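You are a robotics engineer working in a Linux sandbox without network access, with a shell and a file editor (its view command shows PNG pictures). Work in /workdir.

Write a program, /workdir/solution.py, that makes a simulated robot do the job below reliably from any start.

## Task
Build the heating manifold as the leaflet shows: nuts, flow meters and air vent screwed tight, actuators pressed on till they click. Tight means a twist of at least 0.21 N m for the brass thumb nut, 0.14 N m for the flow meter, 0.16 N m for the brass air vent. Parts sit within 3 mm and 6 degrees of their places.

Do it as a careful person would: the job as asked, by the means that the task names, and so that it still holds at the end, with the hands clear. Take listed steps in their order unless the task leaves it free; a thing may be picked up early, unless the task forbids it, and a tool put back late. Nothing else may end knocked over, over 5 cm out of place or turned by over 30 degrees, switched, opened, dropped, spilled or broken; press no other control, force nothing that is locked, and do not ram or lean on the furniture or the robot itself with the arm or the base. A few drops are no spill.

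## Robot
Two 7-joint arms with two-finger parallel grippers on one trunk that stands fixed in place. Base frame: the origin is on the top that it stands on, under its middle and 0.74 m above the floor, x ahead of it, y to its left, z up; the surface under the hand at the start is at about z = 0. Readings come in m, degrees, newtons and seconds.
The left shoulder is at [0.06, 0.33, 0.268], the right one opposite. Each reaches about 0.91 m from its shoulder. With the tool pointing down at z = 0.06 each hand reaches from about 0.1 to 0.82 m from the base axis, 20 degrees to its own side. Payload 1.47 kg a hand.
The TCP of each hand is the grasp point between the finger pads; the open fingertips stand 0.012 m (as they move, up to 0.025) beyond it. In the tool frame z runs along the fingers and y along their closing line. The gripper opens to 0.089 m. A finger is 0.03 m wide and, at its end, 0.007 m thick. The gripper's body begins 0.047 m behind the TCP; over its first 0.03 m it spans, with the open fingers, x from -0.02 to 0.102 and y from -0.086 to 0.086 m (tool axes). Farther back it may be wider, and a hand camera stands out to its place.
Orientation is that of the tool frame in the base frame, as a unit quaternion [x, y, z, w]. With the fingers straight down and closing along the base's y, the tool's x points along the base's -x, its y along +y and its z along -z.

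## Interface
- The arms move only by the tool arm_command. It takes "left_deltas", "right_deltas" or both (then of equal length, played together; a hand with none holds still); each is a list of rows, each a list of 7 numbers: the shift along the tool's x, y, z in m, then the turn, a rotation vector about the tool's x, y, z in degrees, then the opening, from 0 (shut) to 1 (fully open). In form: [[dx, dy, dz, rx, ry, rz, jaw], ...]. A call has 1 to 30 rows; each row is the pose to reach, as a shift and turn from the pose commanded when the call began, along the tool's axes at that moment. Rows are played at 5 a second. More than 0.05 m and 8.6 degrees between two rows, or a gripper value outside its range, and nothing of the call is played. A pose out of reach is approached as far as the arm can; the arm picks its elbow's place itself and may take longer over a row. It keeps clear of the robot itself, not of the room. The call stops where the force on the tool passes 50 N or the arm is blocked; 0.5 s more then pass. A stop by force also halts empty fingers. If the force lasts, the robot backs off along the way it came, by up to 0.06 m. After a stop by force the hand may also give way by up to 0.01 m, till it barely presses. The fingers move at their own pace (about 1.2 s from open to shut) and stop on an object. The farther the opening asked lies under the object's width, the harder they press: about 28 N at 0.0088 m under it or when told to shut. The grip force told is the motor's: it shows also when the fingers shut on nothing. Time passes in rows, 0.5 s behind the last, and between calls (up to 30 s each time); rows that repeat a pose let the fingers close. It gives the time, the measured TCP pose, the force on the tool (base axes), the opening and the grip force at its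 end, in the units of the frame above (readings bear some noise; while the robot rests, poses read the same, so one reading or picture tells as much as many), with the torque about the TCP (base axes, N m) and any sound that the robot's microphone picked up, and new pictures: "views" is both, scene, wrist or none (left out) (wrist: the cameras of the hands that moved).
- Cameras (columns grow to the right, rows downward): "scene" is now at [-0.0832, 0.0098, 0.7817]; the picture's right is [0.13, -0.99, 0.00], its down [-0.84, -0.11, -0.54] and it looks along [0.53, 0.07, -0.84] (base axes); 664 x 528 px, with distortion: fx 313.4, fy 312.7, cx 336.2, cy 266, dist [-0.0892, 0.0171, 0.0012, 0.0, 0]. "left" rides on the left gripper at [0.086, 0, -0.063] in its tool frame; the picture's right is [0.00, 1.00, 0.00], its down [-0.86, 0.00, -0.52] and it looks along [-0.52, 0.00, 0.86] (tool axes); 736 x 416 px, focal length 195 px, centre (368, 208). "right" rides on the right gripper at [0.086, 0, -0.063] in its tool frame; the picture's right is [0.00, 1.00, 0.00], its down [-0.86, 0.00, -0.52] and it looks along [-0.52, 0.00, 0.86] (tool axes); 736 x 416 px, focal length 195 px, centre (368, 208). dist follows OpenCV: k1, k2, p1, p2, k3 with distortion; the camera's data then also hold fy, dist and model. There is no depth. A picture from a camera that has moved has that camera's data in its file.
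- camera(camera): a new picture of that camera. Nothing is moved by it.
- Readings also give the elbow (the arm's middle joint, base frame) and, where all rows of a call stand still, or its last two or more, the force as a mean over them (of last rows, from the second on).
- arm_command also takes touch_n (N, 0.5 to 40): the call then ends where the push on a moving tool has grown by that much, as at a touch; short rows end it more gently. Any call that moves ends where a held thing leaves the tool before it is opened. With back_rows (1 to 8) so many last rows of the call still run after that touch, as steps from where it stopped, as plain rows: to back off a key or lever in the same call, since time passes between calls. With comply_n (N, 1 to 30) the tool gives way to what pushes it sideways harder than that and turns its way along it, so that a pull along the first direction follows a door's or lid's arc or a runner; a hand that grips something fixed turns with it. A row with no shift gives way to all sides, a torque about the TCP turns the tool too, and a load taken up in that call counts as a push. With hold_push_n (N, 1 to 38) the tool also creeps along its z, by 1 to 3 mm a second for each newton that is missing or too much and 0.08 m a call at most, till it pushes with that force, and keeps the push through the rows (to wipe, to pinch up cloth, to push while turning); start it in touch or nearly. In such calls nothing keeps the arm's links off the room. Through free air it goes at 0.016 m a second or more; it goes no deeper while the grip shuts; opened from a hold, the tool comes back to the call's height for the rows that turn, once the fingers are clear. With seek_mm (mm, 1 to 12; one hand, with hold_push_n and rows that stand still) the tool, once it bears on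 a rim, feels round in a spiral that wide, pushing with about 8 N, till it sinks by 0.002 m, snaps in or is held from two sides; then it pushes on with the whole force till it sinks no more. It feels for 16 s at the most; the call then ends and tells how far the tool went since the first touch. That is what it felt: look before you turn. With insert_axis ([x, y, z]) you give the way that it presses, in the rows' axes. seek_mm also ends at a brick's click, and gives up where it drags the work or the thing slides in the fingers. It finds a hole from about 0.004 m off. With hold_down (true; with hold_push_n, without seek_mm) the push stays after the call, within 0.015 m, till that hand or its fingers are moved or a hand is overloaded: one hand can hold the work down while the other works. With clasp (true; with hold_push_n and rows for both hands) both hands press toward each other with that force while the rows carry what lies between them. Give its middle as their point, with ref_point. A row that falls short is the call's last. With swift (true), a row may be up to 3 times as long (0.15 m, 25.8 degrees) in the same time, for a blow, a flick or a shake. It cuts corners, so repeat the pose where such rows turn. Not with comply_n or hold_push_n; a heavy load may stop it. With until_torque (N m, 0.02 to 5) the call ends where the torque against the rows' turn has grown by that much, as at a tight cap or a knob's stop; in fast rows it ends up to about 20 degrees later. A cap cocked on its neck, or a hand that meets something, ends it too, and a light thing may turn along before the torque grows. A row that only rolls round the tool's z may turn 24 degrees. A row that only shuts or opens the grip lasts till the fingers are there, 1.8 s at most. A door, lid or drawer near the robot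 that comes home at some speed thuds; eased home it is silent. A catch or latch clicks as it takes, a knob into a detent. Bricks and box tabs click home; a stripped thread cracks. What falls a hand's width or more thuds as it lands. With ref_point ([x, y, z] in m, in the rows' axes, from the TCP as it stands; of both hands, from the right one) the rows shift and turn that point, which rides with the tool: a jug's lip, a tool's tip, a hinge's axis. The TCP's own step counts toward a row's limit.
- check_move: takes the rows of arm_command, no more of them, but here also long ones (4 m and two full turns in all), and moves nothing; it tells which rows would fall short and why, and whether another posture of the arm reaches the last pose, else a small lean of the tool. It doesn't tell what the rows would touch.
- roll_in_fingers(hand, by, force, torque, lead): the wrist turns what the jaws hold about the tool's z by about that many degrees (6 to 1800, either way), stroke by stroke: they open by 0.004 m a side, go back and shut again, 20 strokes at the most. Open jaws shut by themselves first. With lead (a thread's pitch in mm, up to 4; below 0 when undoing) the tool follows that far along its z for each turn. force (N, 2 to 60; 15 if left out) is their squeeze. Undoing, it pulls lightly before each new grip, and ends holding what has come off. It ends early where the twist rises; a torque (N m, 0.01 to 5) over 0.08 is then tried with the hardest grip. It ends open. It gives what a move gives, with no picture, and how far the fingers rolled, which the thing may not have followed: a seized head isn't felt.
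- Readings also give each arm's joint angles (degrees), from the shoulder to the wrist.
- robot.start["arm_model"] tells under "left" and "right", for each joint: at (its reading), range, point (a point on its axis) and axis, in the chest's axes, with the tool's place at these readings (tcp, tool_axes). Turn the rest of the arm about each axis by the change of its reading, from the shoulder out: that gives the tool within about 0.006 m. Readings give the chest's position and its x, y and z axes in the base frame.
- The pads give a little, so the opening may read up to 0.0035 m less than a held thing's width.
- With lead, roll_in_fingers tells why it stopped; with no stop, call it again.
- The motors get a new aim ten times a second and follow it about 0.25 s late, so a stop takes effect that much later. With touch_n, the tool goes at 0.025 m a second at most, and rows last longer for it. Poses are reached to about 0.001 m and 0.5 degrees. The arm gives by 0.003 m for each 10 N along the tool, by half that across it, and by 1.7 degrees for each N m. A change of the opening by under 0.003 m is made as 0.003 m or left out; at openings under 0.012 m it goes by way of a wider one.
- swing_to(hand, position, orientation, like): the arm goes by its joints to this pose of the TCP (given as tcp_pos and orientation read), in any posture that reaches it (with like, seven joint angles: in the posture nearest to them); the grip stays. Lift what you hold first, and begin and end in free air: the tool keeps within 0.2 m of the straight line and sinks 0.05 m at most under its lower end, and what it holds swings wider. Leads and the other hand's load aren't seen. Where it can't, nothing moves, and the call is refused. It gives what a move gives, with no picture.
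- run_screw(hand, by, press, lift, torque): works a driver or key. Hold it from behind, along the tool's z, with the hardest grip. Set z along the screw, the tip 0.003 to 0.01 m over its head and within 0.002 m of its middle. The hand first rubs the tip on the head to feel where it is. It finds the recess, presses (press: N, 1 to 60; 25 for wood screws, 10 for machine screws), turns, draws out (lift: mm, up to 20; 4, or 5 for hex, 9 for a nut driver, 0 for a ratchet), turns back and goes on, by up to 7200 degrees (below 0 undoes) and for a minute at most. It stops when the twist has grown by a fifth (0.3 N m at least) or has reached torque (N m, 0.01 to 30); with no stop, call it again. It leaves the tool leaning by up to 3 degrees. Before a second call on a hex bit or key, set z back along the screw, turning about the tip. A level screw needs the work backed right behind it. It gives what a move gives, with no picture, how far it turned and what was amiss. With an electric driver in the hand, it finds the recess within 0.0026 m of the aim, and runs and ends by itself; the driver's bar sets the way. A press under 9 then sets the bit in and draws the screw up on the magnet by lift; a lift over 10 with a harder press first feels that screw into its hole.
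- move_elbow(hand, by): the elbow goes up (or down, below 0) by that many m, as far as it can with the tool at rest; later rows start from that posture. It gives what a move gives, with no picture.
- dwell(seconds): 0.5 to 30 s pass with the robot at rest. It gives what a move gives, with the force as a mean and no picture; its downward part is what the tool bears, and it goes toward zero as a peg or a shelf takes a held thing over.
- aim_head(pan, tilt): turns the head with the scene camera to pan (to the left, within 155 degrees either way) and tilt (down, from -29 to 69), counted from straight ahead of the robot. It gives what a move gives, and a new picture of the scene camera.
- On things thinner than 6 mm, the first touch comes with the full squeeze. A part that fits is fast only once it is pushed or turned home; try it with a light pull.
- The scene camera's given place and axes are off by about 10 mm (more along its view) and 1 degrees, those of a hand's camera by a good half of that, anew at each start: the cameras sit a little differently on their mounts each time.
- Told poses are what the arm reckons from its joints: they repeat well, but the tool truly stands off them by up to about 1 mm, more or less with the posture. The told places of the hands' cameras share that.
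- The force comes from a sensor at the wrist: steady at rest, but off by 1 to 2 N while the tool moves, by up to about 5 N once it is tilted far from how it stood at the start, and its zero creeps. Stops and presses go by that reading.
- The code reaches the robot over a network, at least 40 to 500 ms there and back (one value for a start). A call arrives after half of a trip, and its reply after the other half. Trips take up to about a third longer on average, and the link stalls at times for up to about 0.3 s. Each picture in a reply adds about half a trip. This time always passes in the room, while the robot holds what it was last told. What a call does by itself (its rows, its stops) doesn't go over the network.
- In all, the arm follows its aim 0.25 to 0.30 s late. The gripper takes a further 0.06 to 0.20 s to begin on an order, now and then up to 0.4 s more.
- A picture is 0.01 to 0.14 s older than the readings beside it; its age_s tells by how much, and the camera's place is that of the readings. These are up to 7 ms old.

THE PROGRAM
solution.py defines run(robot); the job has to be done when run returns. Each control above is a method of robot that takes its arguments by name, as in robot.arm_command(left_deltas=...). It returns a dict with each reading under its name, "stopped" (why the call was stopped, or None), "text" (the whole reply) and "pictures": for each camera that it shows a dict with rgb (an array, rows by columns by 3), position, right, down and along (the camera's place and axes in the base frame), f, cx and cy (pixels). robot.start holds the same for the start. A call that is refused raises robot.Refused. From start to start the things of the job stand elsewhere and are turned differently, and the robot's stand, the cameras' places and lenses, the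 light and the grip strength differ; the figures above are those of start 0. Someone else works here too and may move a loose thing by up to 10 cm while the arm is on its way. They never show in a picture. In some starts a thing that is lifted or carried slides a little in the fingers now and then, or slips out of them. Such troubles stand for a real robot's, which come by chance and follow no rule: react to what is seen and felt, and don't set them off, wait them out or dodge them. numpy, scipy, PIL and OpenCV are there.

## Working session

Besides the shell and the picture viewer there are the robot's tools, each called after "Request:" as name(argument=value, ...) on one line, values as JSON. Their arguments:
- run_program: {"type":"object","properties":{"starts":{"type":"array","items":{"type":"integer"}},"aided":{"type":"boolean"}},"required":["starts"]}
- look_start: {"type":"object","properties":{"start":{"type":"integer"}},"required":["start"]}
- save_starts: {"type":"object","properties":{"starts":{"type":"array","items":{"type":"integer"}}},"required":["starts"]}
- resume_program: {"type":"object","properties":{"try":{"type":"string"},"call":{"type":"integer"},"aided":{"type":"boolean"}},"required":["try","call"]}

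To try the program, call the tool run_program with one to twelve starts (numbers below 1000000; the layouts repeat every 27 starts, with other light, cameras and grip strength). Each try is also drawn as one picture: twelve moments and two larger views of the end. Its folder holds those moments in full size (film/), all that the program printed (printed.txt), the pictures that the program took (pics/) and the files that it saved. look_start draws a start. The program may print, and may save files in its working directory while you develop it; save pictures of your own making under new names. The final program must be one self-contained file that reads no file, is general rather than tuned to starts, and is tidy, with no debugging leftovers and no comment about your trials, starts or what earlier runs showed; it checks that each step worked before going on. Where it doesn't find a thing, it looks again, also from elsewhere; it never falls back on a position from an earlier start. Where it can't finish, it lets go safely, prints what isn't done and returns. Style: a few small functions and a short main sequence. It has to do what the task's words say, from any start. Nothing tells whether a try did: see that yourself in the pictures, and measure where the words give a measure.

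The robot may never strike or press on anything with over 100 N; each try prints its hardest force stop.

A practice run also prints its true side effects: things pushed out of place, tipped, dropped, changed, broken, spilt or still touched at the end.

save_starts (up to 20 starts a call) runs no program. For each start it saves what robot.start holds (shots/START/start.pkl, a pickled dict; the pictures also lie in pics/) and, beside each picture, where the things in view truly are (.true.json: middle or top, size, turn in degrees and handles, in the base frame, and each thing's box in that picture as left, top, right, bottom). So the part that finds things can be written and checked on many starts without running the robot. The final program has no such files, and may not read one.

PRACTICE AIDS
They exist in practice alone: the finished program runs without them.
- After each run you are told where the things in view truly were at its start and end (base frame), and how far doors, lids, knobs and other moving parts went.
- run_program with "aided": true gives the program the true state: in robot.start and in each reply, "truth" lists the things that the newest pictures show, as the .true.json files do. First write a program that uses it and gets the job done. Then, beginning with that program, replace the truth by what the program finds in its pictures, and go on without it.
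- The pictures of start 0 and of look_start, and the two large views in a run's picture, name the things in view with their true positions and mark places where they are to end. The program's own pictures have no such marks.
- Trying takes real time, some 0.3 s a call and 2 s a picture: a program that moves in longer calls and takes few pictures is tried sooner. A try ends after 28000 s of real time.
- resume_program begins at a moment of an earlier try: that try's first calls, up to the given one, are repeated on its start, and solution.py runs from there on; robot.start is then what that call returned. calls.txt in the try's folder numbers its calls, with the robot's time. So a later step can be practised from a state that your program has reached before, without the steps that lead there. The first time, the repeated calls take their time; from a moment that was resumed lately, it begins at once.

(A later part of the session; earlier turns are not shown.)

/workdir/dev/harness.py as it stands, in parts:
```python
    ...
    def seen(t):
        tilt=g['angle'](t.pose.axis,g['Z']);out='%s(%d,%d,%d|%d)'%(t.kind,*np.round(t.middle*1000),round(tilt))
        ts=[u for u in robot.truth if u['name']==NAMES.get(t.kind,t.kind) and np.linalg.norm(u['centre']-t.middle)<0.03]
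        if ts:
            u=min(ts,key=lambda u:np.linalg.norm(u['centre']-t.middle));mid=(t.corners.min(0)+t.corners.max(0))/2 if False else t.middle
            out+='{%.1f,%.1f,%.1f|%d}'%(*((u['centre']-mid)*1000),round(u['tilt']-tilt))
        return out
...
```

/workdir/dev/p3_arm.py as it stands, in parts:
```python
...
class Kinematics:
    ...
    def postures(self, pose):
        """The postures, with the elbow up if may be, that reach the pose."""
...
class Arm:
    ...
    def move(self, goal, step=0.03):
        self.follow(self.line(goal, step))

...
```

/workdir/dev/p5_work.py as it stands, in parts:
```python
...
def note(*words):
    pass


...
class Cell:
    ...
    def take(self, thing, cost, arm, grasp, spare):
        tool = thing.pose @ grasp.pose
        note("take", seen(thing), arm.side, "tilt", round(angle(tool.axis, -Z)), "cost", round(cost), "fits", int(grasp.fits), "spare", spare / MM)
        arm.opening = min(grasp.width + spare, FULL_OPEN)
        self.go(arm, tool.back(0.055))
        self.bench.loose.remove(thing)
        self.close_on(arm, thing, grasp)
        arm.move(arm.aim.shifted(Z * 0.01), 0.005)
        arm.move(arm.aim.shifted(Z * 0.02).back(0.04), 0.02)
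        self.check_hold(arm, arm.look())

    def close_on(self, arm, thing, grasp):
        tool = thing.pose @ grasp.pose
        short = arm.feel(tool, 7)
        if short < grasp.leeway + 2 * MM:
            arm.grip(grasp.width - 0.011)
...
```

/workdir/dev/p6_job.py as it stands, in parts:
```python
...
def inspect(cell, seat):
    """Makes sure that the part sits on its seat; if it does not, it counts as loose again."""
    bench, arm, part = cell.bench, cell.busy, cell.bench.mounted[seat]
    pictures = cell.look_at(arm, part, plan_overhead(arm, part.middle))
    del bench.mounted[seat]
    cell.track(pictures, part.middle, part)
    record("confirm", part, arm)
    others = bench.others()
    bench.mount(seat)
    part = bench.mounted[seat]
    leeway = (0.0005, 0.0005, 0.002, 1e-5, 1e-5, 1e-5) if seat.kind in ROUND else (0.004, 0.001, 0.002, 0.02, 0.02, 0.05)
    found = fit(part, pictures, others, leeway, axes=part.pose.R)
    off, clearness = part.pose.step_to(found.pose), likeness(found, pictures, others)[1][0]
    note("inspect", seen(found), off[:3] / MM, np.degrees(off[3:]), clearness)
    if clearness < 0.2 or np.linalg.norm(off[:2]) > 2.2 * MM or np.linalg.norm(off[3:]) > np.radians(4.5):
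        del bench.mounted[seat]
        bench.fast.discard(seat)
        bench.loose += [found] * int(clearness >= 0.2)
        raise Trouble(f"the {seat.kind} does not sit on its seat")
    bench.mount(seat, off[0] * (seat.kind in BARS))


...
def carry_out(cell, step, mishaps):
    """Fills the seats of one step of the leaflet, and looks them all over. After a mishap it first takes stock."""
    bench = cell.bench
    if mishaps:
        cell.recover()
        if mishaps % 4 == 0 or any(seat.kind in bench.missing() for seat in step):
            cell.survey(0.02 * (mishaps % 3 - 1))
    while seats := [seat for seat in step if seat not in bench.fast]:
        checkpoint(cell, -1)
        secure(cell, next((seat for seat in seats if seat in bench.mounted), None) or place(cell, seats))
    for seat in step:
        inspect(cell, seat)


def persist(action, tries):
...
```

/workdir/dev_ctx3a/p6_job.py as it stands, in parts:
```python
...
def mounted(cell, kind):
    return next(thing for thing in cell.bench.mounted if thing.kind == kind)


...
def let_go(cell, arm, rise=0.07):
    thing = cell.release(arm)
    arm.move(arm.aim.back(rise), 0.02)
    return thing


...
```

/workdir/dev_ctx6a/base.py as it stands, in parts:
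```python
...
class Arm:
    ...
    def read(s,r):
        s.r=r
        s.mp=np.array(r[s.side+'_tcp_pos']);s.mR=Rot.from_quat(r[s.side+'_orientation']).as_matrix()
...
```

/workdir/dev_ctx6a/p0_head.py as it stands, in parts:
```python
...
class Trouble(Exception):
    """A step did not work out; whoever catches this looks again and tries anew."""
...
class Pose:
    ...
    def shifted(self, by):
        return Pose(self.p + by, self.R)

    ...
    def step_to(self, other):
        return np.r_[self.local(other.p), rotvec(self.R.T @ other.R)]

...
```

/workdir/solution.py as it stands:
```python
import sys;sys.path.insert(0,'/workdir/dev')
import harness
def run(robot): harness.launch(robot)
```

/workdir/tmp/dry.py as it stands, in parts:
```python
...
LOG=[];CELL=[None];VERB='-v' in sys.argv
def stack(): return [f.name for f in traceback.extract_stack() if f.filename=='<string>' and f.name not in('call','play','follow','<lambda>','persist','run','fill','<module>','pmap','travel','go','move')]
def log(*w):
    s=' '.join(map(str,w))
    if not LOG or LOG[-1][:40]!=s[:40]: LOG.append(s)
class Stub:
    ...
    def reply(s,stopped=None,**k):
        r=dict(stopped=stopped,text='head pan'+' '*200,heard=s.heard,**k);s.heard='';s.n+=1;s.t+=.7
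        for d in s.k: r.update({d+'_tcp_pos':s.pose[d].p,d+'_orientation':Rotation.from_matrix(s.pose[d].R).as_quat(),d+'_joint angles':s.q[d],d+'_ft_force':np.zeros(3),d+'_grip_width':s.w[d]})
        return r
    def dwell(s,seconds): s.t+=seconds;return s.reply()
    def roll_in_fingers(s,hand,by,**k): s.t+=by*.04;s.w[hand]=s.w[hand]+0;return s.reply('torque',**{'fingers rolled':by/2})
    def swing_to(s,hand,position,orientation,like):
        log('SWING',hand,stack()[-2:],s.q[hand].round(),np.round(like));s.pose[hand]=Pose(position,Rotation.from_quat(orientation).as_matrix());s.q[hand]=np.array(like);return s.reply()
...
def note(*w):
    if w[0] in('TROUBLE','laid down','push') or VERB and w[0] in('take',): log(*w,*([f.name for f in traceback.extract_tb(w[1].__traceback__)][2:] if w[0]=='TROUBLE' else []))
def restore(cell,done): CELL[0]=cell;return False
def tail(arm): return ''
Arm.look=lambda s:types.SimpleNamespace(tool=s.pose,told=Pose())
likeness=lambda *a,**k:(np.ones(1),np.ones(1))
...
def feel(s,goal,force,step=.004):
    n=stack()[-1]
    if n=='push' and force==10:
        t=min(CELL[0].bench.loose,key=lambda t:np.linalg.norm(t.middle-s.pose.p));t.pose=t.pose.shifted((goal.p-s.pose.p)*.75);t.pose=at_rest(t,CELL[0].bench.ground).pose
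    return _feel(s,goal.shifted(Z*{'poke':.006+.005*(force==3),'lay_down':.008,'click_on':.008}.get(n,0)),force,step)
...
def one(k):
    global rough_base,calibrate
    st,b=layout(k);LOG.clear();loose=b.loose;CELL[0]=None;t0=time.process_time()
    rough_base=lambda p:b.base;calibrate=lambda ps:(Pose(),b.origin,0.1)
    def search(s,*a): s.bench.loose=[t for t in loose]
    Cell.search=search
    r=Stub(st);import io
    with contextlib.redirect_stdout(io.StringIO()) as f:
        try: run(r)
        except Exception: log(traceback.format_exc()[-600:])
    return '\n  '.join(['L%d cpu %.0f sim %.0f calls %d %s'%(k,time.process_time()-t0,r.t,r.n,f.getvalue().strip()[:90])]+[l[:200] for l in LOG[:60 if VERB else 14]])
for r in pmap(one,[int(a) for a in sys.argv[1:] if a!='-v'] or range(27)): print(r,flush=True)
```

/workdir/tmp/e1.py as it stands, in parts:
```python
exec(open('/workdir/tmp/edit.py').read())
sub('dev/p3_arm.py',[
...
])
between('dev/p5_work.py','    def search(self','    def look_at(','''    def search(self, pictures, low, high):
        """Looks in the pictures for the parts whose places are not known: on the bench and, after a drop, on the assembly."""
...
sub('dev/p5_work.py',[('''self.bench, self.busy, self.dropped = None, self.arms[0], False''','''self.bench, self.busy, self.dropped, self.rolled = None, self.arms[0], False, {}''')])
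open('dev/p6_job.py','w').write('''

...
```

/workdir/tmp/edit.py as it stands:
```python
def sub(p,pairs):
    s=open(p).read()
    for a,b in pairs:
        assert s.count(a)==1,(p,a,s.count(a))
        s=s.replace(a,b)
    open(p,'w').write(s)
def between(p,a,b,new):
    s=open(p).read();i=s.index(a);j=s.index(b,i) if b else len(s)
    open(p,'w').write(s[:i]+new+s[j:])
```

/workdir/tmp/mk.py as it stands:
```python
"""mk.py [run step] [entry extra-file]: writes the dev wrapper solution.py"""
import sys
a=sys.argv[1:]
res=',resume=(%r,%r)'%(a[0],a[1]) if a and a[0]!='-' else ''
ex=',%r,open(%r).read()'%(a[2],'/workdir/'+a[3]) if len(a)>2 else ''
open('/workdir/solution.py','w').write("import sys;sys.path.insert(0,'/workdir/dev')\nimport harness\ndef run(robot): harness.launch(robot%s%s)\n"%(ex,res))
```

```bash
cd /workdir; cat > tmp/e2.py <<'EOF'
exec(open('/workdir/tmp/edit.py').read())
sub('dev/p6_job.py',[
('''    off, clearness = part.pose.step_to(found.pose), likeness(found, pictures, others)[1][0]
    note("inspect", seen(found), off[:3] / MM, np.degrees(off[3:]), clearness)
    if clearness < 0.2 or np.linalg.norm(off[:2]) > 2.2 * MM or np.linalg.norm(off[3:]) > np.radians(4.5):
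        del bench.mounted[seat]
        bench.fast.discard(seat)
        bench.loose += [found] * int(clearness >= 0.2)
''','''    off, there = part.pose.step_to(found.pose), (np.ravel(likeness(found, pictures, others)) > (0.3, 0.26)).all()
    note("inspect", seen(found), off[:3] / MM, np.degrees(off[3:]), likeness(found, pictures, others))
    astray = np.abs(off[:3]).max() > (2.2 if seat.kind in BARS else 3) * MM or np.linalg.norm(off[3:]) > np.radians(4)
    if not there or astray and seat.kind not in ROUND:
        del bench.mounted[seat]
        bench.fast.discard(seat)
        bench.loose += [found] * int(there)
'''),
('''    for seat in step:
        inspect(cell, seat)
''','''    for seat in step:
        if not JOINTS[seat.kind].rest:
            inspect(cell, seat)
'''),
('''"""Fills the seats of one step of the leaflet, and looks them all over. After a mishap it first takes stock."""''',
 '''"""Fills the seats of one step of the leaflet, and looks over the parts that merely lie in theirs. After a mishap it first takes stock."""'''),
])
sub('dev/p5_work.py',[
('''        self.bench.loose.remove(thing)
        self.close_on(arm, thing, grasp)
        arm.move(arm.aim.shifted(Z * 0.01), 0.005)
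''','''        self.bench.loose.remove(thing)
        unloaded = arm.force[2]
        self.close_on(arm, thing, grasp)
        arm.move(arm.aim.shifted(Z * 0.008), 0.004)
        if unloaded - arm.force[2] > (13 if thing.kind in BARS else 6):
            arm.failed.append(tool)
            arm.feel(arm.aim.shifted(Z * -0.008), 20)
            arm.let_go()
            raise Trouble(f"the {thing.kind} is caught on something")
'''),
])
sub('tmp/dry.py',[
("def restore(cell,done): CELL[0]=cell;return False","def restore(cell): CELL[0]=cell;return False\nremaining=lambda s:s\nCell.check_hold=lambda *a:None"),
("    def swing_to(","    def move_elbow(s,hand,by): log('ELBOW',hand,s.q[hand].round());return s.reply()\n    def swing_to("),
("types.SimpleNamespace(tool=s.pose,told=Pose())","types.SimpleNamespace(tool=s.pose,told=Pose(),explain=lambda t:None)"),
("s.reply('torque',**{'fingers rolled':by/2})","s.reply('torque',**{'fingers rolled':by/2})"),
("if w[0] in('TROUBLE','laid down','push')","if w[0] in('TROUBLE','laid down','push','STUCK')"),
])
EOF
python3 tmp/e2.py; export OMP_NUM_THREADS=1 OPENBLAS_NUM_THREADS=1; time timeout 570 python3 tmp/dry.py 0 1 2 3 4 5 6 7 8 9 10 11 12 13 14 15 16 17 18 19 2>&1 | cut -c1-170
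```

```text
L0 cpu 40 sim 1827 calls 562 The manifold is built.
  HIT strap base ['feel', 'ask'] right -1.7 [408. 138. 132.] base(408,50,57|0)
  HIT strap base ['feel', 'ask'] right -4.6 [408. 138. 129.] base(408,50,57|0)
  HIT strap base ['feel', 'ask'] right -3.0 [408. 138. 123.] base(408,50,57|0)
  HIT strap base ['feel', 'ask'] right -2.5 [408. 138. 114.] base(408,50,57|0)
  HIT strap base ['feel', 'ask'] right -4.6 [408. 138. 111.] base(408,50,57|0)
  HIT strap base ['feel', 'ask'] right -1.8 [408. 138. 109.] base(408,50,57|0)
  HIT strap base ['feel', 'ask'] right -4.6 [408. 138. 106.] base(408,50,57|0)
  HIT strap base ['feel', 'ask'] left -1.7 [458. -38. 130.] base(408,50,57|0)
  HIT strap base ['feel', 'ask'] left -4.6 [458. -38. 127.] base(408,50,57|0)
  HIT strap base ['feel', 'ask'] left -4.2 [458. -38. 125.] base(408,50,57|0)
  HIT strap base ['feel', 'ask'] left -3.0 [458. -38. 122.] base(408,50,57|0)
  HIT strap base ['feel', 'ask'] left -3.3 [458. -38. 119.] base(408,50,57|0)
  HIT strap base ['feel', 'ask'] left -3.8 [458. -38. 116.] base(408,50,57|0)
  HIT strap base ['feel', 'ask'] left -2.5 [458. -38. 113.] base(408,50,57|0)
L1 cpu 59 sim 1864 calls 574 The manifold is built.
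  HIT strap base ['feel', 'ask'] right -1.7 [408.  88. 129.] base(408,0,57|0)
  HIT strap base ['feel', 'ask'] right -4.6 [408.  88. 126.] base(408,0,57|0)
  HIT strap base ['feel', 'ask'] right -3.0 [408.  88. 121.] base(408,0,57|0)
  HIT strap base ['feel', 'ask'] right -2.5 [408.  88. 112.] base(408,0,57|0)
  HIT strap base ['feel', 'ask'] right -4.6 [408.  88. 109.] base(408,0,57|0)
  HIT strap base ['feel', 'ask'] right -1.8 [408.  88. 106.] base(408,0,57|0)
  HIT strap base ['feel', 'ask'] right -4.6 [408.  88. 103.] base(408,0,57|0)
  HIT strap base ['feel', 'ask'] left -1.7 [408. -88. 132.] base(408,0,57|0)
  HIT strap base ['feel', 'ask'] left -4.6 [408. -88. 129.] base(408,0,57|0)
  HIT strap base ['feel', 'ask'] left -4.2 [408. -88. 127.] base(408,0,57|0)
  HIT strap base ['feel', 'ask'] left -3.0 [408. -88. 124.] base(408,0,57|0)
  HIT strap base ['feel', 'ask'] left -3.3 [408. -88. 121.] base(408,0,57|0)
  HIT strap base ['feel', 'ask'] left -3.8 [408. -88. 118.] base(408,0,57|0)
  HIT strap base ['feel', 'ask'] left -2.5 [408. -88. 115.] base(408,0,57|0)
L2 cpu 40 sim 1719 calls 516 The manifold is built.
  HIT strap base ['feel', 'ask'] left -1.7 [408.  38. 131.] base(408,-50,57|0)
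  HIT strap base ['feel', 'ask'] left -4.6 [408.  38. 128.] base(408,-50,57|0)
  HIT strap base ['feel', 'ask'] left -4.2 [408.  38. 125.] base(408,-50,57|0)
  HIT strap base ['feel', 'ask'] left -3.0 [408.  38. 122.] base(408,-50,57|0)
  HIT strap base ['feel', 'ask'] left -3.3 [408.  38. 119.] base(408,-50,57|0)
  HIT strap base ['feel', 'ask'] left -3.8 [408.  38. 116.] base(408,-50,57|0)
  HIT strap base ['feel', 'ask'] left -2.5 [408.  38. 113.] base(408,-50,57|0)
  HIT strap base ['feel', 'ask'] left -4.6 [408.  38. 111.] base(408,-50,57|0)
  HIT strap base ['feel', 'ask'] left -1.8 [408.  38. 108.] base(408,-50,57|0)
  HIT strap base ['feel', 'ask'] left -4.6 [408.  38. 105.] base(408,-50,57|0)
  HIT strap base ['feel', 'ask'] left -1.7 [ 408. -138.  128.] base(408,-50,57|0)
  HIT strap base ['feel', 'ask'] left -4.6 [ 408. -138.  125.] base(408,-50,57|0)
  HIT strap base ['feel', 'ask'] left -4.2 [ 408. -138.  122.] base(408,-50,57|0)
  HIT strap base ['feel', 'ask'] left -3.0 [ 408. -138.  119.] base(408,-50,57|0)
L3 cpu 43 sim 1877 calls 582 The manifold is built.
  ELBOW right [ 105.  -44.  -85.  109.  -45.   80. -148.]
  SHORT ik right ['park', 'ask'] [ 532. -346.  300.] tilt 10 [ 166. -112.   -6.  108. -137.  167. -143.]
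  SHORT ik right ['park', 'ask'] [ 523. -354.  300.] tilt 15 [ 166. -112.   -6.  108. -137.  167. -143.]
  SHORT ik right ['park', 'ask'] [ 514. -362.  300.] tilt 20 [ 166. -112.   -6.  108. -137.  167. -143.]
  SHORT ik right ['park', 'ask'] [ 505. -369.  300.] tilt 24 [ 166. -112.   -6.  108. -137.  167. -143.]
  SHORT ik right ['park', 'ask'] [ 496. -377.  300.] tilt 28 [ 166. -112.   -6.  108. -137.  167. -143.]
  SHORT ik right ['park', 'ask'] [ 487. -385.  300.] tilt 31 [ 166. -112.   -6.  108. -137.  167. -143.]
  SHORT ik right ['park', 'ask'] [ 478. -393.  300.] tilt 34 [ 166. -112.   -6.  108. -137.  167. -143.]
  SHORT ik right ['park', 'ask'] [ 469. -401.  300.] tilt 36 [ 166. -112.   -6.  108. -137.  167. -143.]
  SHORT ik right ['park', 'ask'] [ 461. -409.  300.] tilt 38 [ 166. -112.   -6.  108. -137.  167. -143.]
  SHORT ik right ['park', 'ask'] [ 452. -416.  300.] tilt 39 [ 166. -112.   -6.  108. -137.  167. -143.]
  SHORT ik right ['park', 'ask'] [ 443. -424.  300.] tilt 40 [ 166. -112.   -6.  108. -137.  167. -143.]
  SHORT ik right ['park', 'ask'] [ 434. -432.  300.] tilt 40 [ 166. -112.   -6.  108. -137.  167. -143.]
  SHORT ik right ['park', 'ask'] [ 425. -440.  300.] tilt 40 [ 166. -112.   -6.  108. -137.  167. -143.]
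L4 cpu 41 sim 1771 calls 535 The manifold is built.
  HIT strap base ['feel', 'ask'] left -1.7 [359.  88. 132.] base(359,0,57|0)
  HIT strap base ['feel', 'ask'] left -4.6 [359.  88. 129.] base(359,0,57|0)
  HIT strap base ['feel', 'ask'] left -4.2 [359.  88. 126.] base(359,0,57|0)
  HIT strap base ['feel', 'ask'] left -3.0 [359.  88. 124.] base(359,0,57|0)
  HIT strap base ['feel', 'ask'] left -3.3 [359.  88. 121.] base(359,0,57|0)
  HIT strap base ['feel', 'ask'] left -3.8 [359.  88. 118.] base(359,0,57|0)
  HIT strap base ['feel', 'ask'] left -2.5 [359.  88. 115.] base(359,0,57|0)
  HIT strap base ['feel', 'ask'] left -4.6 [359.  88. 112.] base(359,0,57|0)
  HIT strap base ['feel', 'ask'] left -1.8 [359.  88. 109.] base(359,0,57|0)
  HIT strap base ['feel', 'ask'] left -4.6 [359.  88. 106.] base(359,0,57|0)
  HIT strap base ['feel', 'ask'] right -1.7 [404. -88. 128.] base(359,0,57|0)
  HIT strap base ['feel', 'ask'] right -4.6 [404. -88. 125.] base(359,0,57|0)
  HIT strap base ['feel', 'ask'] right -3.0 [404. -88. 119.] base(359,0,57|0)
  HIT strap base ['feel', 'ask'] right -2.5 [404. -88. 111.] base(359,0,57|0)
L5 cpu 68 sim 1845 calls 566 The manifold is built.
  HIT strap base ['feel', 'ask'] right -1.7 [408. 138. 128.] base(408,50,57|0)
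  HIT strap base ['feel', 'ask'] right -4.6 [408. 138. 125.] base(408,50,57|0)
  HIT strap base ['feel', 'ask'] right -3.0 [408. 138. 119.] base(408,50,57|0)
  HIT strap base ['feel', 'ask'] right -2.5 [408. 138. 111.] base(408,50,57|0)
  HIT strap base ['feel', 'ask'] right -4.6 [408. 138. 108.] base(408,50,57|0)
  HIT strap base ['feel', 'ask'] right -1.8 [408. 138. 105.] base(408,50,57|0)
  HIT strap base ['feel', 'ask'] right -4.6 [408. 138. 102.] base(408,50,57|0)
  HIT strap base ['feel', 'ask'] left -1.7 [453. -39. 128.] base(408,50,57|0)
  HIT strap base ['feel', 'ask'] left -4.6 [453. -39. 125.] base(408,50,57|0)
  HIT strap base ['feel', 'ask'] left -4.2 [453. -39. 122.] base(408,50,57|0)
  HIT strap base ['feel', 'ask'] left -3.0 [453. -39. 119.] base(408,50,57|0)
  HIT strap base ['feel', 'ask'] left -3.3 [453. -39. 116.] base(408,50,57|0)
  HIT strap base ['feel', 'ask'] left -3.8 [453. -39. 113.] base(408,50,57|0)
  HIT strap base ['feel', 'ask'] left -2.5 [453. -39. 111.] base(408,50,57|0)
L6 cpu 37 sim 1776 calls 535 The manifold is built.
  HIT strap base ['feel', 'ask'] right -1.7 [408.  38. 128.] base(408,-50,57|0)
  HIT strap base ['feel', 'ask'] right -4.6 [408.  38. 125.] base(408,-50,57|0)
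  HIT strap base ['feel', 'ask'] right -3.0 [408.  38. 119.] base(408,-50,57|0)
  HIT strap base ['feel', 'ask'] right -2.5 [408.  38. 111.] base(408,-50,57|0)
  HIT strap base ['feel', 'ask'] right -4.6 [408.  38. 108.] base(408,-50,57|0)
  HIT strap base ['feel', 'ask'] right -1.8 [408.  38. 105.] base(408,-50,57|0)
  HIT strap base ['feel', 'ask'] right -4.6 [408.  38. 102.] base(408,-50,57|0)
  HIT strap base ['feel', 'ask'] right -1.7 [ 423. -138.  132.] base(408,-50,57|0)
  HIT strap base ['feel', 'ask'] right -4.6 [ 423. -138.  129.] base(408,-50,57|0)
  HIT strap base ['feel', 'ask'] right -3.0 [ 423. -138.  123.] base(408,-50,57|0)
  HIT strap base ['feel', 'ask'] right -2.5 [ 423. -138.  115.] base(408,-50,57|0)
  HIT strap base ['feel', 'ask'] right -4.6 [ 423. -138.  112.] base(408,-50,57|0)
  HIT strap base ['feel', 'ask'] right -1.8 [ 423. -138.  109.] base(408,-50,57|0)
  HIT strap base ['feel', 'ask'] right -4.6 [ 423. -138.  106.] base(408,-50,57|0)
L7 cpu 36 sim 1773 calls 545 The manifold is built.
  ELBOW right [-86. -22.  70. 117.  22.  72. 155.]
  JUMP right ['park', 'ask'] [-86. -22.  70. 117.  22.  72. 155.] [-21.  -7.  14. 113.   1.  73. 166.]
  HIT strap base ['feel', 'ask'] left -1.7 [408. 138. 128.] base(408,50,57|0)
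  HIT strap base ['feel', 'ask'] left -4.6 [408. 138. 125.] base(408,50,57|0)
  HIT strap base ['feel', 'ask'] left -4.2 [408. 138. 122.] base(408,50,57|0)
  HIT strap base ['feel', 'ask'] left -3.0 [408. 138. 119.] base(408,50,57|0)
  HIT strap base ['feel', 'ask'] left -3.3 [408. 138. 116.] base(408,50,57|0)
  HIT strap base ['feel', 'ask'] left -3.8 [408. 138. 113.] base(408,50,57|0)
  HIT strap base ['feel', 'ask'] left -2.5 [408. 138. 111.] base(408,50,57|0)
  HIT strap base ['feel', 'ask'] left -4.6 [408. 138. 108.] base(408,50,57|0)
  HIT strap base ['feel', 'ask'] left -1.8 [408. 138. 105.] base(408,50,57|0)
  HIT strap base ['feel', 'ask'] left -4.6 [408. 138. 102.] base(408,50,57|0)
  HIT strap base ['feel', 'ask'] right -1.7 [408. -38. 128.] base(408,50,57|0)
  HIT strap base ['feel', 'ask'] right -4.6 [408. -38. 125.] base(408,50,57|0)
L8 cpu 37 sim 1818 calls 547 The manifold is built.
  HIT strap base ['feel', 'ask'] left -1.7 [408. 138. 128.] base(408,50,57|0)
  HIT strap base ['feel', 'ask'] left -4.6 [408. 138. 125.] base(408,50,57|0)
  HIT strap base ['feel', 'ask'] left -4.2 [408. 138. 122.] base(408,50,57|0)
  HIT strap base ['feel', 'ask'] left -3.0 [408. 138. 119.] base(408,50,57|0)
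  HIT strap base ['feel', 'ask'] left -3.3 [408. 138. 116.] base(408,50,57|0)
  HIT strap base ['feel', 'ask'] left -3.8 [408. 138. 113.] base(408,50,57|0)
  HIT strap base ['feel', 'ask'] left -2.5 [408. 138. 111.] base(408,50,57|0)
  HIT strap base ['feel', 'ask'] left -4.6 [408. 138. 108.] base(408,50,57|0)
  HIT strap base ['feel', 'ask'] left -1.8 [408. 138. 105.] base(408,50,57|0)
  HIT strap base ['feel', 'ask'] left -4.6 [408. 138. 102.] base(408,50,57|0)
  HIT strap base ['feel', 'ask'] left -1.7 [408. -38. 128.] base(408,50,57|0)
  HIT strap base ['feel', 'ask'] left -4.6 [408. -38. 125.] base(408,50,57|0)
  HIT strap base ['feel', 'ask'] left -4.2 [408. -38. 122.] base(408,50,57|0)
  HIT strap base ['feel', 'ask'] left -3.0 [408. -38. 119.] base(408,50,57|0)
L9 cpu 69 sim 1874 calls 584 The manifold is built.
  ELBOW right [  81.  -30.  -51.  129.  -24.   72. -139.]
  HIT strap base ['feel', 'ask'] right -1.7 [407. 188. 130.] base(407,100,57|0)
  HIT strap base ['feel', 'ask'] right -4.6 [407. 188. 127.] base(407,100,57|0)
  HIT strap base ['feel', 'ask'] right -3.0 [407. 188. 121.] base(407,100,57|0)
  HIT strap base ['feel', 'ask'] right -2.5 [407. 188. 113.] base(407,100,57|0)
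  HIT strap base ['feel', 'ask'] right -4.6 [407. 188. 110.] base(407,100,57|0)
  HIT strap base ['feel', 'ask'] right -1.8 [407. 188. 107.] base(407,100,57|0)
  HIT strap base ['feel', 'ask'] right -4.6 [407. 188. 104.] base(407,100,57|0)
  HIT strap base ['feel', 'ask'] right -1.7 [407.  12. 131.] base(407,100,57|0)
  HIT strap base ['feel', 'ask'] right -4.6 [407.  12. 128.] base(407,100,57|0)
  HIT strap base ['feel', 'ask'] right -3.0 [407.  12. 123.] base(407,100,57|0)
  HIT strap base ['feel', 'ask'] right -2.5 [407.  12. 114.] base(407,100,57|0)
  HIT strap base ['feel', 'ask'] right -4.6 [407.  12. 111.] base(407,100,57|0)
  HIT strap base ['feel', 'ask'] right -1.8 [407.  12. 108.] base(407,100,57|0)
L10 cpu 36 sim 1785 calls 542 The manifold is built.
  ELBOW right [  69.  -36.  -54.  128.  -29.   77. -152.]
  HIT strap base ['feel', 'ask'] right -1.7 [408. 138. 130.] base(408,50,57|0)
  HIT strap base ['feel', 'ask'] right -4.6 [408. 138. 127.] base(408,50,57|0)
  HIT strap base ['feel', 'ask'] right -3.0 [408. 138. 122.] base(408,50,57|0)
  HIT strap base ['feel', 'ask'] right -2.5 [408. 138. 113.] base(408,50,57|0)
  HIT strap base ['feel', 'ask'] right -4.6 [408. 138. 110.] base(408,50,57|0)
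  HIT strap base ['feel', 'ask'] right -1.8 [408. 138. 107.] base(408,50,57|0)
  HIT strap base ['feel', 'ask'] right -4.6 [408. 138. 105.] base(408,50,57|0)
  HIT strap base ['feel', 'ask'] right -1.7 [408. -38. 130.] base(408,50,57|0)
  HIT strap base ['feel', 'ask'] right -4.6 [408. -38. 127.] base(408,50,57|0)
  HIT strap base ['feel', 'ask'] right -3.0 [408. -38. 121.] base(408,50,57|0)
  HIT strap base ['feel', 'ask'] right -2.5 [408. -38. 112.] base(408,50,57|0)
  HIT strap base ['feel', 'ask'] right -4.6 [408. -38. 110.] base(408,50,57|0)
  HIT strap base ['feel', 'ask'] right -1.8 [408. -38. 107.] base(408,50,57|0)
L11 cpu 34 sim 1761 calls 529 The manifold is built.
  HIT strap base ['feel', 'ask'] right -1.7 [358.  88. 128.] base(358,0,57|0)
  HIT strap base ['feel', 'ask'] right -4.6 [358.  88. 125.] base(358,0,57|0)
  HIT strap base ['feel', 'ask'] right -3.0 [358.  88. 119.] base(358,0,57|0)
  HIT strap base ['feel', 'ask'] right -2.5 [358.  88. 111.] base(358,0,57|0)
  HIT strap base ['feel', 'ask'] right -4.6 [358.  88. 108.] base(358,0,57|0)
  HIT strap base ['feel', 'ask'] right -1.8 [358.  88. 105.] base(358,0,57|0)
  HIT strap base ['feel', 'ask'] right -4.6 [358.  88. 102.] base(358,0,57|0)
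  HIT strap base ['feel', 'ask'] right -1.7 [403. -88. 128.] base(358,0,57|0)
  HIT strap base ['feel', 'ask'] right -4.6 [403. -88. 125.] base(358,0,57|0)
  HIT strap base ['feel', 'ask'] right -3.0 [403. -88. 119.] base(358,0,57|0)
  HIT strap base ['feel', 'ask'] right -2.5 [403. -88. 111.] base(358,0,57|0)
  HIT strap base ['feel', 'ask'] right -4.6 [403. -88. 108.] base(358,0,57|0)
  HIT strap base ['feel', 'ask'] right -1.8 [403. -88. 105.] base(358,0,57|0)
  HIT strap base ['feel', 'ask'] right -4.6 [403. -88. 102.] base(358,0,57|0)
L12 cpu 56 sim 1956 calls 608 The manifold is built.
  laid down actuator(367,-225,30|90)
  HIT strap base ['feel', 'ask'] right -1.7 [408.  88. 128.] base(408,0,57|0)
  HIT strap base ['feel', 'ask'] right -4.6 [408.  88. 125.] base(408,0,57|0)
  HIT strap base ['feel', 'ask'] right -3.0 [408.  88. 119.] base(408,0,57|0)
  HIT strap base ['feel', 'ask'] right -2.5 [408.  88. 111.] base(408,0,57|0)
  HIT strap base ['feel', 'ask'] right -4.6 [408.  88. 108.] base(408,0,57|0)
  HIT strap base ['feel', 'ask'] right -1.8 [408.  88. 105.] base(408,0,57|0)
  HIT strap base ['feel', 'ask'] right -4.6 [408.  88. 102.] base(408,0,57|0)
  HIT strap base ['feel', 'ask'] left -1.7 [408. -88. 131.] base(408,0,57|0)
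  HIT strap base ['feel', 'ask'] left -4.6 [408. -88. 128.] base(408,0,57|0)
  HIT strap base ['feel', 'ask'] left -4.2 [408. -88. 125.] base(408,0,57|0)
  HIT strap base ['feel', 'ask'] left -3.0 [408. -88. 122.] base(408,0,57|0)
  HIT strap base ['feel', 'ask'] left -3.3 [408. -88. 119.] base(408,0,57|0)
  HIT strap base ['feel', 'ask'] left -3.8 [408. -88. 116.] base(408,0,57|0)
L13 cpu 35 sim 1769 calls 540 The manifold is built.
  HIT strap base ['feel', 'ask'] left -1.7 [408.  38. 128.] base(408,-50,57|0)
  HIT strap base ['feel', 'ask'] left -4.6 [408.  38. 125.] base(408,-50,57|0)
  HIT strap base ['feel', 'ask'] left -4.2 [408.  38. 122.] base(408,-50,57|0)
  HIT strap base ['feel', 'ask'] left -3.0 [408.  38. 119.] base(408,-50,57|0)
  HIT strap base ['feel', 'ask'] left -3.3 [408.  38. 116.] base(408,-50,57|0)
  HIT strap base ['feel', 'ask'] left -3.8 [408.  38. 114.] base(408,-50,57|0)
  HIT strap base ['feel', 'ask'] left -2.5 [408.  38. 111.] base(408,-50,57|0)
  HIT strap base ['feel', 'ask'] left -4.6 [408.  38. 108.] base(408,-50,57|0)
  HIT strap base ['feel', 'ask'] left -1.8 [408.  38. 105.] base(408,-50,57|0)
  HIT strap base ['feel', 'ask'] left -4.6 [408.  38. 102.] base(408,-50,57|0)
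  HIT strap base ['feel', 'ask'] right -1.7 [ 363. -138.  128.] base(408,-50,57|0)
  HIT strap base ['feel', 'ask'] right -4.6 [ 363. -138.  125.] base(408,-50,57|0)
  HIT strap base ['feel', 'ask'] right -3.0 [ 363. -138.  119.] base(408,-50,57|0)
  HIT strap base ['feel', 'ask'] right -2.5 [ 363. -138.  111.] base(408,-50,57|0)
L14 cpu 87 sim 1990 calls 608 The manifold is built.
  laid down strap(194,50,17|0)
  HIT strap base ['feel', 'ask'] left -1.7 [359.  88. 128.] base(359,0,57|0)
  HIT strap base ['feel', 'ask'] left -4.6 [359.  88. 125.] base(359,0,57|0)
  HIT strap base ['feel', 'ask'] left -4.2 [359.  88. 122.] base(359,0,57|0)
  HIT strap base ['feel', 'ask'] left -3.0 [359.  88. 119.] base(359,0,57|0)
  HIT strap base ['feel', 'ask'] left -3.3 [359.  88. 116.] base(359,0,57|0)
  HIT strap base ['feel', 'ask'] left -3.8 [359.  88. 113.] base(359,0,57|0)
  HIT strap base ['feel', 'ask'] left -2.5 [359.  88. 111.] base(359,0,57|0)
  HIT strap base ['feel', 'ask'] left -4.6 [359.  88. 108.] base(359,0,57|0)
  HIT strap base ['feel', 'ask'] left -1.8 [359.  88. 105.] base(359,0,57|0)
  HIT strap base ['feel', 'ask'] left -4.6 [359.  88. 102.] base(359,0,57|0)
  HIT strap base ['feel', 'ask'] right -1.7 [359. -88. 128.] base(359,0,57|0)
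  HIT strap base ['feel', 'ask'] right -4.6 [359. -88. 125.] base(359,0,57|0)
  HIT strap base ['feel', 'ask'] right -3.0 [359. -88. 119.] base(359,0,57|0)
L15 cpu 46 sim 1791 calls 548 The manifold is built.
  HIT strap base ['feel', 'ask'] left -1.7 [408. 138. 128.] base(408,50,57|0)
  HIT strap base ['feel', 'ask'] left -4.6 [408. 138. 125.] base(408,50,57|0)
  HIT strap base ['feel', 'ask'] left -4.2 [408. 138. 122.] base(408,50,57|0)
  HIT strap base ['feel', 'ask'] left -3.0 [408. 138. 119.] base(408,50,57|0)
  HIT strap base ['feel', 'ask'] left -3.3 [408. 138. 116.] base(408,50,57|0)
  HIT strap base ['feel', 'ask'] left -3.8 [408. 138. 113.] base(408,50,57|0)
  HIT strap base ['feel', 'ask'] left -2.5 [408. 138. 111.] base(408,50,57|0)
  HIT strap base ['feel', 'ask'] left -4.6 [408. 138. 108.] base(408,50,57|0)
  HIT strap base ['feel', 'ask'] left -1.8 [408. 138. 105.] base(408,50,57|0)
  HIT strap base ['feel', 'ask'] left -4.6 [408. 138. 102.] base(408,50,57|0)
  HIT strap base ['feel', 'ask'] right -1.7 [408. -38. 128.] base(408,50,57|0)
  HIT strap base ['feel', 'ask'] right -4.6 [408. -38. 125.] base(408,50,57|0)
  HIT strap base ['feel', 'ask'] right -3.0 [408. -38. 119.] base(408,50,57|0)
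  HIT strap base ['feel', 'ask'] right -2.5 [408. -38. 111.] base(408,50,57|0)
L16 cpu 58 sim 1801 calls 548 The manifold is built.
  HIT strap base ['feel', 'ask'] left -1.7 [363. 188. 128.] base(358,100,57|0)
  HIT strap base ['feel', 'ask'] left -4.6 [363. 188. 125.] base(358,100,57|0)
  HIT strap base ['feel', 'ask'] left -4.2 [363. 188. 123.] base(358,100,57|0)
  HIT strap base ['feel', 'ask'] left -3.0 [363. 188. 120.] base(358,100,57|0)
  HIT strap base ['feel', 'ask'] left -3.3 [363. 188. 117.] base(358,100,57|0)
  HIT strap base ['feel', 'ask'] left -3.8 [363. 188. 114.] base(358,100,57|0)
  HIT strap base ['feel', 'ask'] left -2.5 [363. 188. 111.] base(358,100,57|0)
  HIT strap base ['feel', 'ask'] left -4.6 [363. 188. 108.] base(358,100,57|0)
  HIT strap base ['feel', 'ask'] left -1.8 [363. 188. 105.] base(358,100,57|0)
  HIT strap base ['feel', 'ask'] left -4.6 [363. 188. 103.] base(358,100,57|0)
  HIT strap base ['feel', 'ask'] left -1.7 [403.  12. 128.] base(358,100,57|0)
  HIT strap base ['feel', 'ask'] left -4.6 [403.  12. 125.] base(358,100,57|0)
  HIT strap base ['feel', 'ask'] left -4.2 [403.  12. 122.] base(358,100,57|0)
  HIT strap base ['feel', 'ask'] left -3.0 [403.  12. 119.] base(358,100,57|0)
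L17 cpu 42 sim 1764 calls 539 The manifold is built.
  HIT strap base ['feel', 'ask'] left -1.7 [408.  88. 131.] base(408,0,57|0)
  HIT strap base ['feel', 'ask'] left -4.6 [408.  88. 128.] base(408,0,57|0)
  HIT strap base ['feel', 'ask'] left -4.2 [408.  88. 125.] base(408,0,57|0)
  HIT strap base ['feel', 'ask'] left -3.0 [408.  88. 122.] base(408,0,57|0)
  HIT strap base ['feel', 'ask'] left -3.3 [408.  88. 120.] base(408,0,57|0)
  HIT strap base ['feel', 'ask'] left -3.8 [408.  88. 117.] base(408,0,57|0)
  HIT strap base ['feel', 'ask'] left -2.5 [408.  88. 114.] base(408,0,57|0)
  HIT strap base ['feel', 'ask'] left -4.6 [408.  88. 111.] base(408,0,57|0)
  HIT strap base ['feel', 'ask'] left -1.8 [408.  88. 108.] base(408,0,57|0)
  HIT strap base ['feel', 'ask'] left -4.6 [408.  88. 105.] base(408,0,57|0)
  HIT strap base ['feel', 'ask'] left -1.7 [423. -88. 131.] base(408,0,57|0)
  HIT strap base ['feel', 'ask'] left -4.6 [423. -88. 129.] base(408,0,57|0)
  HIT strap base ['feel', 'ask'] left -4.2 [423. -88. 126.] base(408,0,57|0)
  HIT strap base ['feel', 'ask'] left -3.0 [423. -88. 123.] base(408,0,57|0)
L18 cpu 43 sim 1842 calls 571 The manifold is built.
  HIT strap base ['feel', 'ask'] right -1.7 [358. 188. 132.] base(358,100,57|0)
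  HIT strap base ['feel', 'ask'] right -4.6 [358. 188. 129.] base(358,100,57|0)
  HIT strap base ['feel', 'ask'] right -3.0 [358. 188. 123.] base(358,100,57|0)
  HIT strap base ['feel', 'ask'] right -2.5 [358. 188. 114.] base(358,100,57|0)
  HIT strap base ['feel', 'ask'] right -4.6 [358. 188. 112.] base(358,100,57|0)
  HIT strap base ['feel', 'ask'] right -1.8 [358. 188. 109.] base(358,100,57|0)
  HIT strap base ['feel', 'ask'] right -4.6 [358. 188. 106.] base(358,100,57|0)
  laid down strap(193,125,16|0)
  HIT hand robot ['look_at', 'ask'] left -1.5 [135.  67. 158.] robot(36,0,200|0)
  HIT strap base ['feel', 'ask'] left -1.7 [358.  12. 128.] base(358,100,57|0)
  HIT strap base ['feel', 'ask'] left -4.6 [358.  12. 125.] base(358,100,57|0)
  HIT strap base ['feel', 'ask'] left -4.2 [358.  12. 122.] base(358,100,57|0)
  HIT strap base ['feel', 'ask'] left -3.0 [358.  12. 119.] base(358,100,57|0)
  HIT strap base ['feel', 'ask'] left -3.3 [358.  12. 116.] base(358,100,57|0)
L19 cpu 39 sim 1822 calls 561 The manifold is built.
  laid down actuator(243,125,30|90)
  HIT strap base ['feel', 'ask'] left -1.7 [408.  88. 128.] base(409,0,57|0)
  HIT strap base ['feel', 'ask'] left -4.6 [408.  88. 125.] base(409,0,57|0)
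  HIT strap base ['feel', 'ask'] left -4.2 [408.  88. 122.] base(409,0,57|0)
  HIT strap base ['feel', 'ask'] left -3.0 [408.  88. 119.] base(409,0,57|0)
  HIT strap base ['feel', 'ask'] left -3.3 [408.  88. 116.] base(409,0,57|0)
  HIT strap base ['feel', 'ask'] left -3.8 [408.  88. 113.] base(409,0,57|0)
  HIT strap base ['feel', 'ask'] left -2.5 [408.  88. 111.] base(409,0,57|0)
  HIT strap base ['feel', 'ask'] left -4.6 [408.  88. 108.] base(409,0,57|0)
  HIT strap base ['feel', 'ask'] left -1.8 [408.  88. 105.] base(409,0,57|0)
  HIT strap base ['feel', 'ask'] left -4.6 [408.  88. 102.] base(409,0,57|0)
  laid down strap(418,225,17|0)
  HIT strap base ['feel', 'ask'] left -1.7 [409. -88. 128.] base(409,0,57|0)
  HIT strap base ['feel', 'ask'] left -4.6 [409. -88. 125.] base(409,0,57|0)
real	8m4.619s
user	15m45.492s
sys	0m0.474s
```

```bash
cd /workdir; grep -h "end real" runs/023_*/notes.txt | cut -c1-60 | head -12; python3 - <<'EOF'
exec(open('/workdir/tmp/edit.py').read())
sub('tmp/dry.py',[("not in('call',","not in('ask','call',"),("LOG[:60 if VERB else 14]","LOG[:60 if VERB else 5]"),
("log('ELBOW',hand,s.q[hand].round());return s.reply()","log('ELBOW',hand,s.q[hand].round());s.q[hand]=min(s.k[hand].postures(s.pose[hand]) or [s.q[hand]],key=lambda q:abs(q[6]-s.q[hand][6])+abs(q[2]));return s.reply()")])
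EOF
export OMP_NUM_THREADS=1 OPENBLAS_NUM_THREADS=1; time timeout 570 python3 tmp/dry.py 3 7 9 12 14 18 19 20 21 22 23 24 25 26 > tmp/dry.txt 2>&1; cut -c1-150 tmp/dry.txt | head -60
```

```text
[773 2066s] end real 3271 cpu 117
[785 2164s] end real 3321 cpu 143
[816 1776s] end real 2734 cpu 161
[569 1990s] end real 2952 cpu 152
[719 1940s] end real 3100 cpu 113
[773 2215s] end real 3168 cpu 323
[743 2172s] end real 3340 cpu 117
[820 2225s] end real 3364 cpu 152
[338 892s] end real 1175 cpu 212
[333 818s] end real 1144 cpu 156
[786 1844s] end real 2777 cpu 210
[717 1967s] end real 3088 cpu 120
L3 cpu 41 sim 1877 calls 582 The manifold is built.
  ELBOW right [ 105.  -44.  -85.  109.  -45.   80. -148.]
  SHORT ik right ['use', 'park'] [ 532. -346.  300.] tilt 10 [ 166. -112.   -6.  108. -137.  167. -143.]
  SHORT ik right ['use', 'park'] [ 523. -354.  300.] tilt 15 [ 166. -112.   -6.  108. -137.  167. -143.]
  SHORT ik right ['use', 'park'] [ 514. -362.  300.] tilt 20 [ 166. -112.   -6.  108. -137.  167. -143.]
  SHORT ik right ['use', 'park'] [ 505. -369.  300.] tilt 24 [ 166. -112.   -6.  108. -137.  167. -143.]
L7 cpu 35 sim 1773 calls 545 The manifold is built.
  ELBOW right [-86. -22.  70. 117.  22.  72. 155.]
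  JUMP right ['use', 'park'] [-86. -22.  70. 117.  22.  72. 155.] [-21.  -7.  14. 113.   1.  73. 166.]
  laid down collar(243,0,16|0)
L9 cpu 66 sim 1873 calls 584 The manifold is built.
  ELBOW right [  81.  -30.  -51.  129.  -24.   72. -139.]
  laid down nut(242,50,16|0)
  laid down meter(242,-50,20|97)
  laid down collar(242,-25,24|90)
L12 cpu 54 sim 1956 calls 608 The manifold is built.
  laid down actuator(367,-225,30|90)
  laid down nut(243,-49,16|0)
  laid down meter(243,-49,20|97)
  laid down collar(243,-74,16|0)
  laid down collar(243,76,24|90)
L14 cpu 94 sim 1990 calls 608 The manifold is built.
  laid down strap(194,50,17|0)
  TROUBLE out of the right arm's reach place fetch pick take go travel legs
  laid down strap(194,50,17|0)
L18 cpu 41 sim 1842 calls 571 The manifold is built.
  laid down strap(193,125,16|0)
  HIT hand robot ['pick', 'look_at'] left -1.5 [135.  67. 158.] robot(36,0,200|0)
  laid down nut(193,25,16|0)
  laid down meter(193,-25,20|97)
  laid down collar(193,-50,16|0)
L19 cpu 39 sim 1822 calls 561 The manifold is built.
  laid down actuator(243,125,30|90)
  laid down strap(418,225,17|0)
  laid down collar(244,-125,16|0)
L20 cpu 41 sim 1734 calls 525 The manifold is built.
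  laid down nut(193,-50,16|0)
  laid down collar(193,-100,16|0)
L21 cpu 65 sim 1838 calls 571 The manifold is built.
  laid down meter(342,-224,20|97)
  laid down nut(243,51,16|0)
  laid down nut(242,-99,16|0)
  laid down meter(242,-74,20|97)
  laid down collar(242,-49,16|0)
L22 cpu 75 sim 1780 calls 547 The manifold is built.
  laid down meter(317,-250,20|97)
  laid down collar(318,-175,16|0)
L23 cpu 47 sim 1816 calls 559 The manifold is built.
  laid down meter(243,-49,20|97)
  laid down strap(244,76,17|0)
L24 cpu 42 sim 1837 calls 563 The manifold is built.
  ELBOW right [  75.  -31.  -65.  120.  -29.   75. -159.]
  JUMP right ['use', 'park'] [  75.  -31.  -65.  120.  -29.   75. -159.] [  16.  -12.  -18.  117.   -3.   74. -173.]
  laid down nut(193,100,23|90)
  laid down collar(193,-100,16|0)
L25 cpu 45 sim 1823 calls 550 The manifold is built.
  laid down meter(193,125,20|97)
L26 cpu 53 sim 1861 calls 573 The manifold is built.
  laid down nut(193,99,23|90)
  laid down collar(193,-51,16|0)
real	6m35.904s
user	12m17.630s
sys	0m0.357s
```

```bash
cd /workdir; python3 tmp/mk.py; cp -r dev dev_ctx7a
```

```text
(no output)
```

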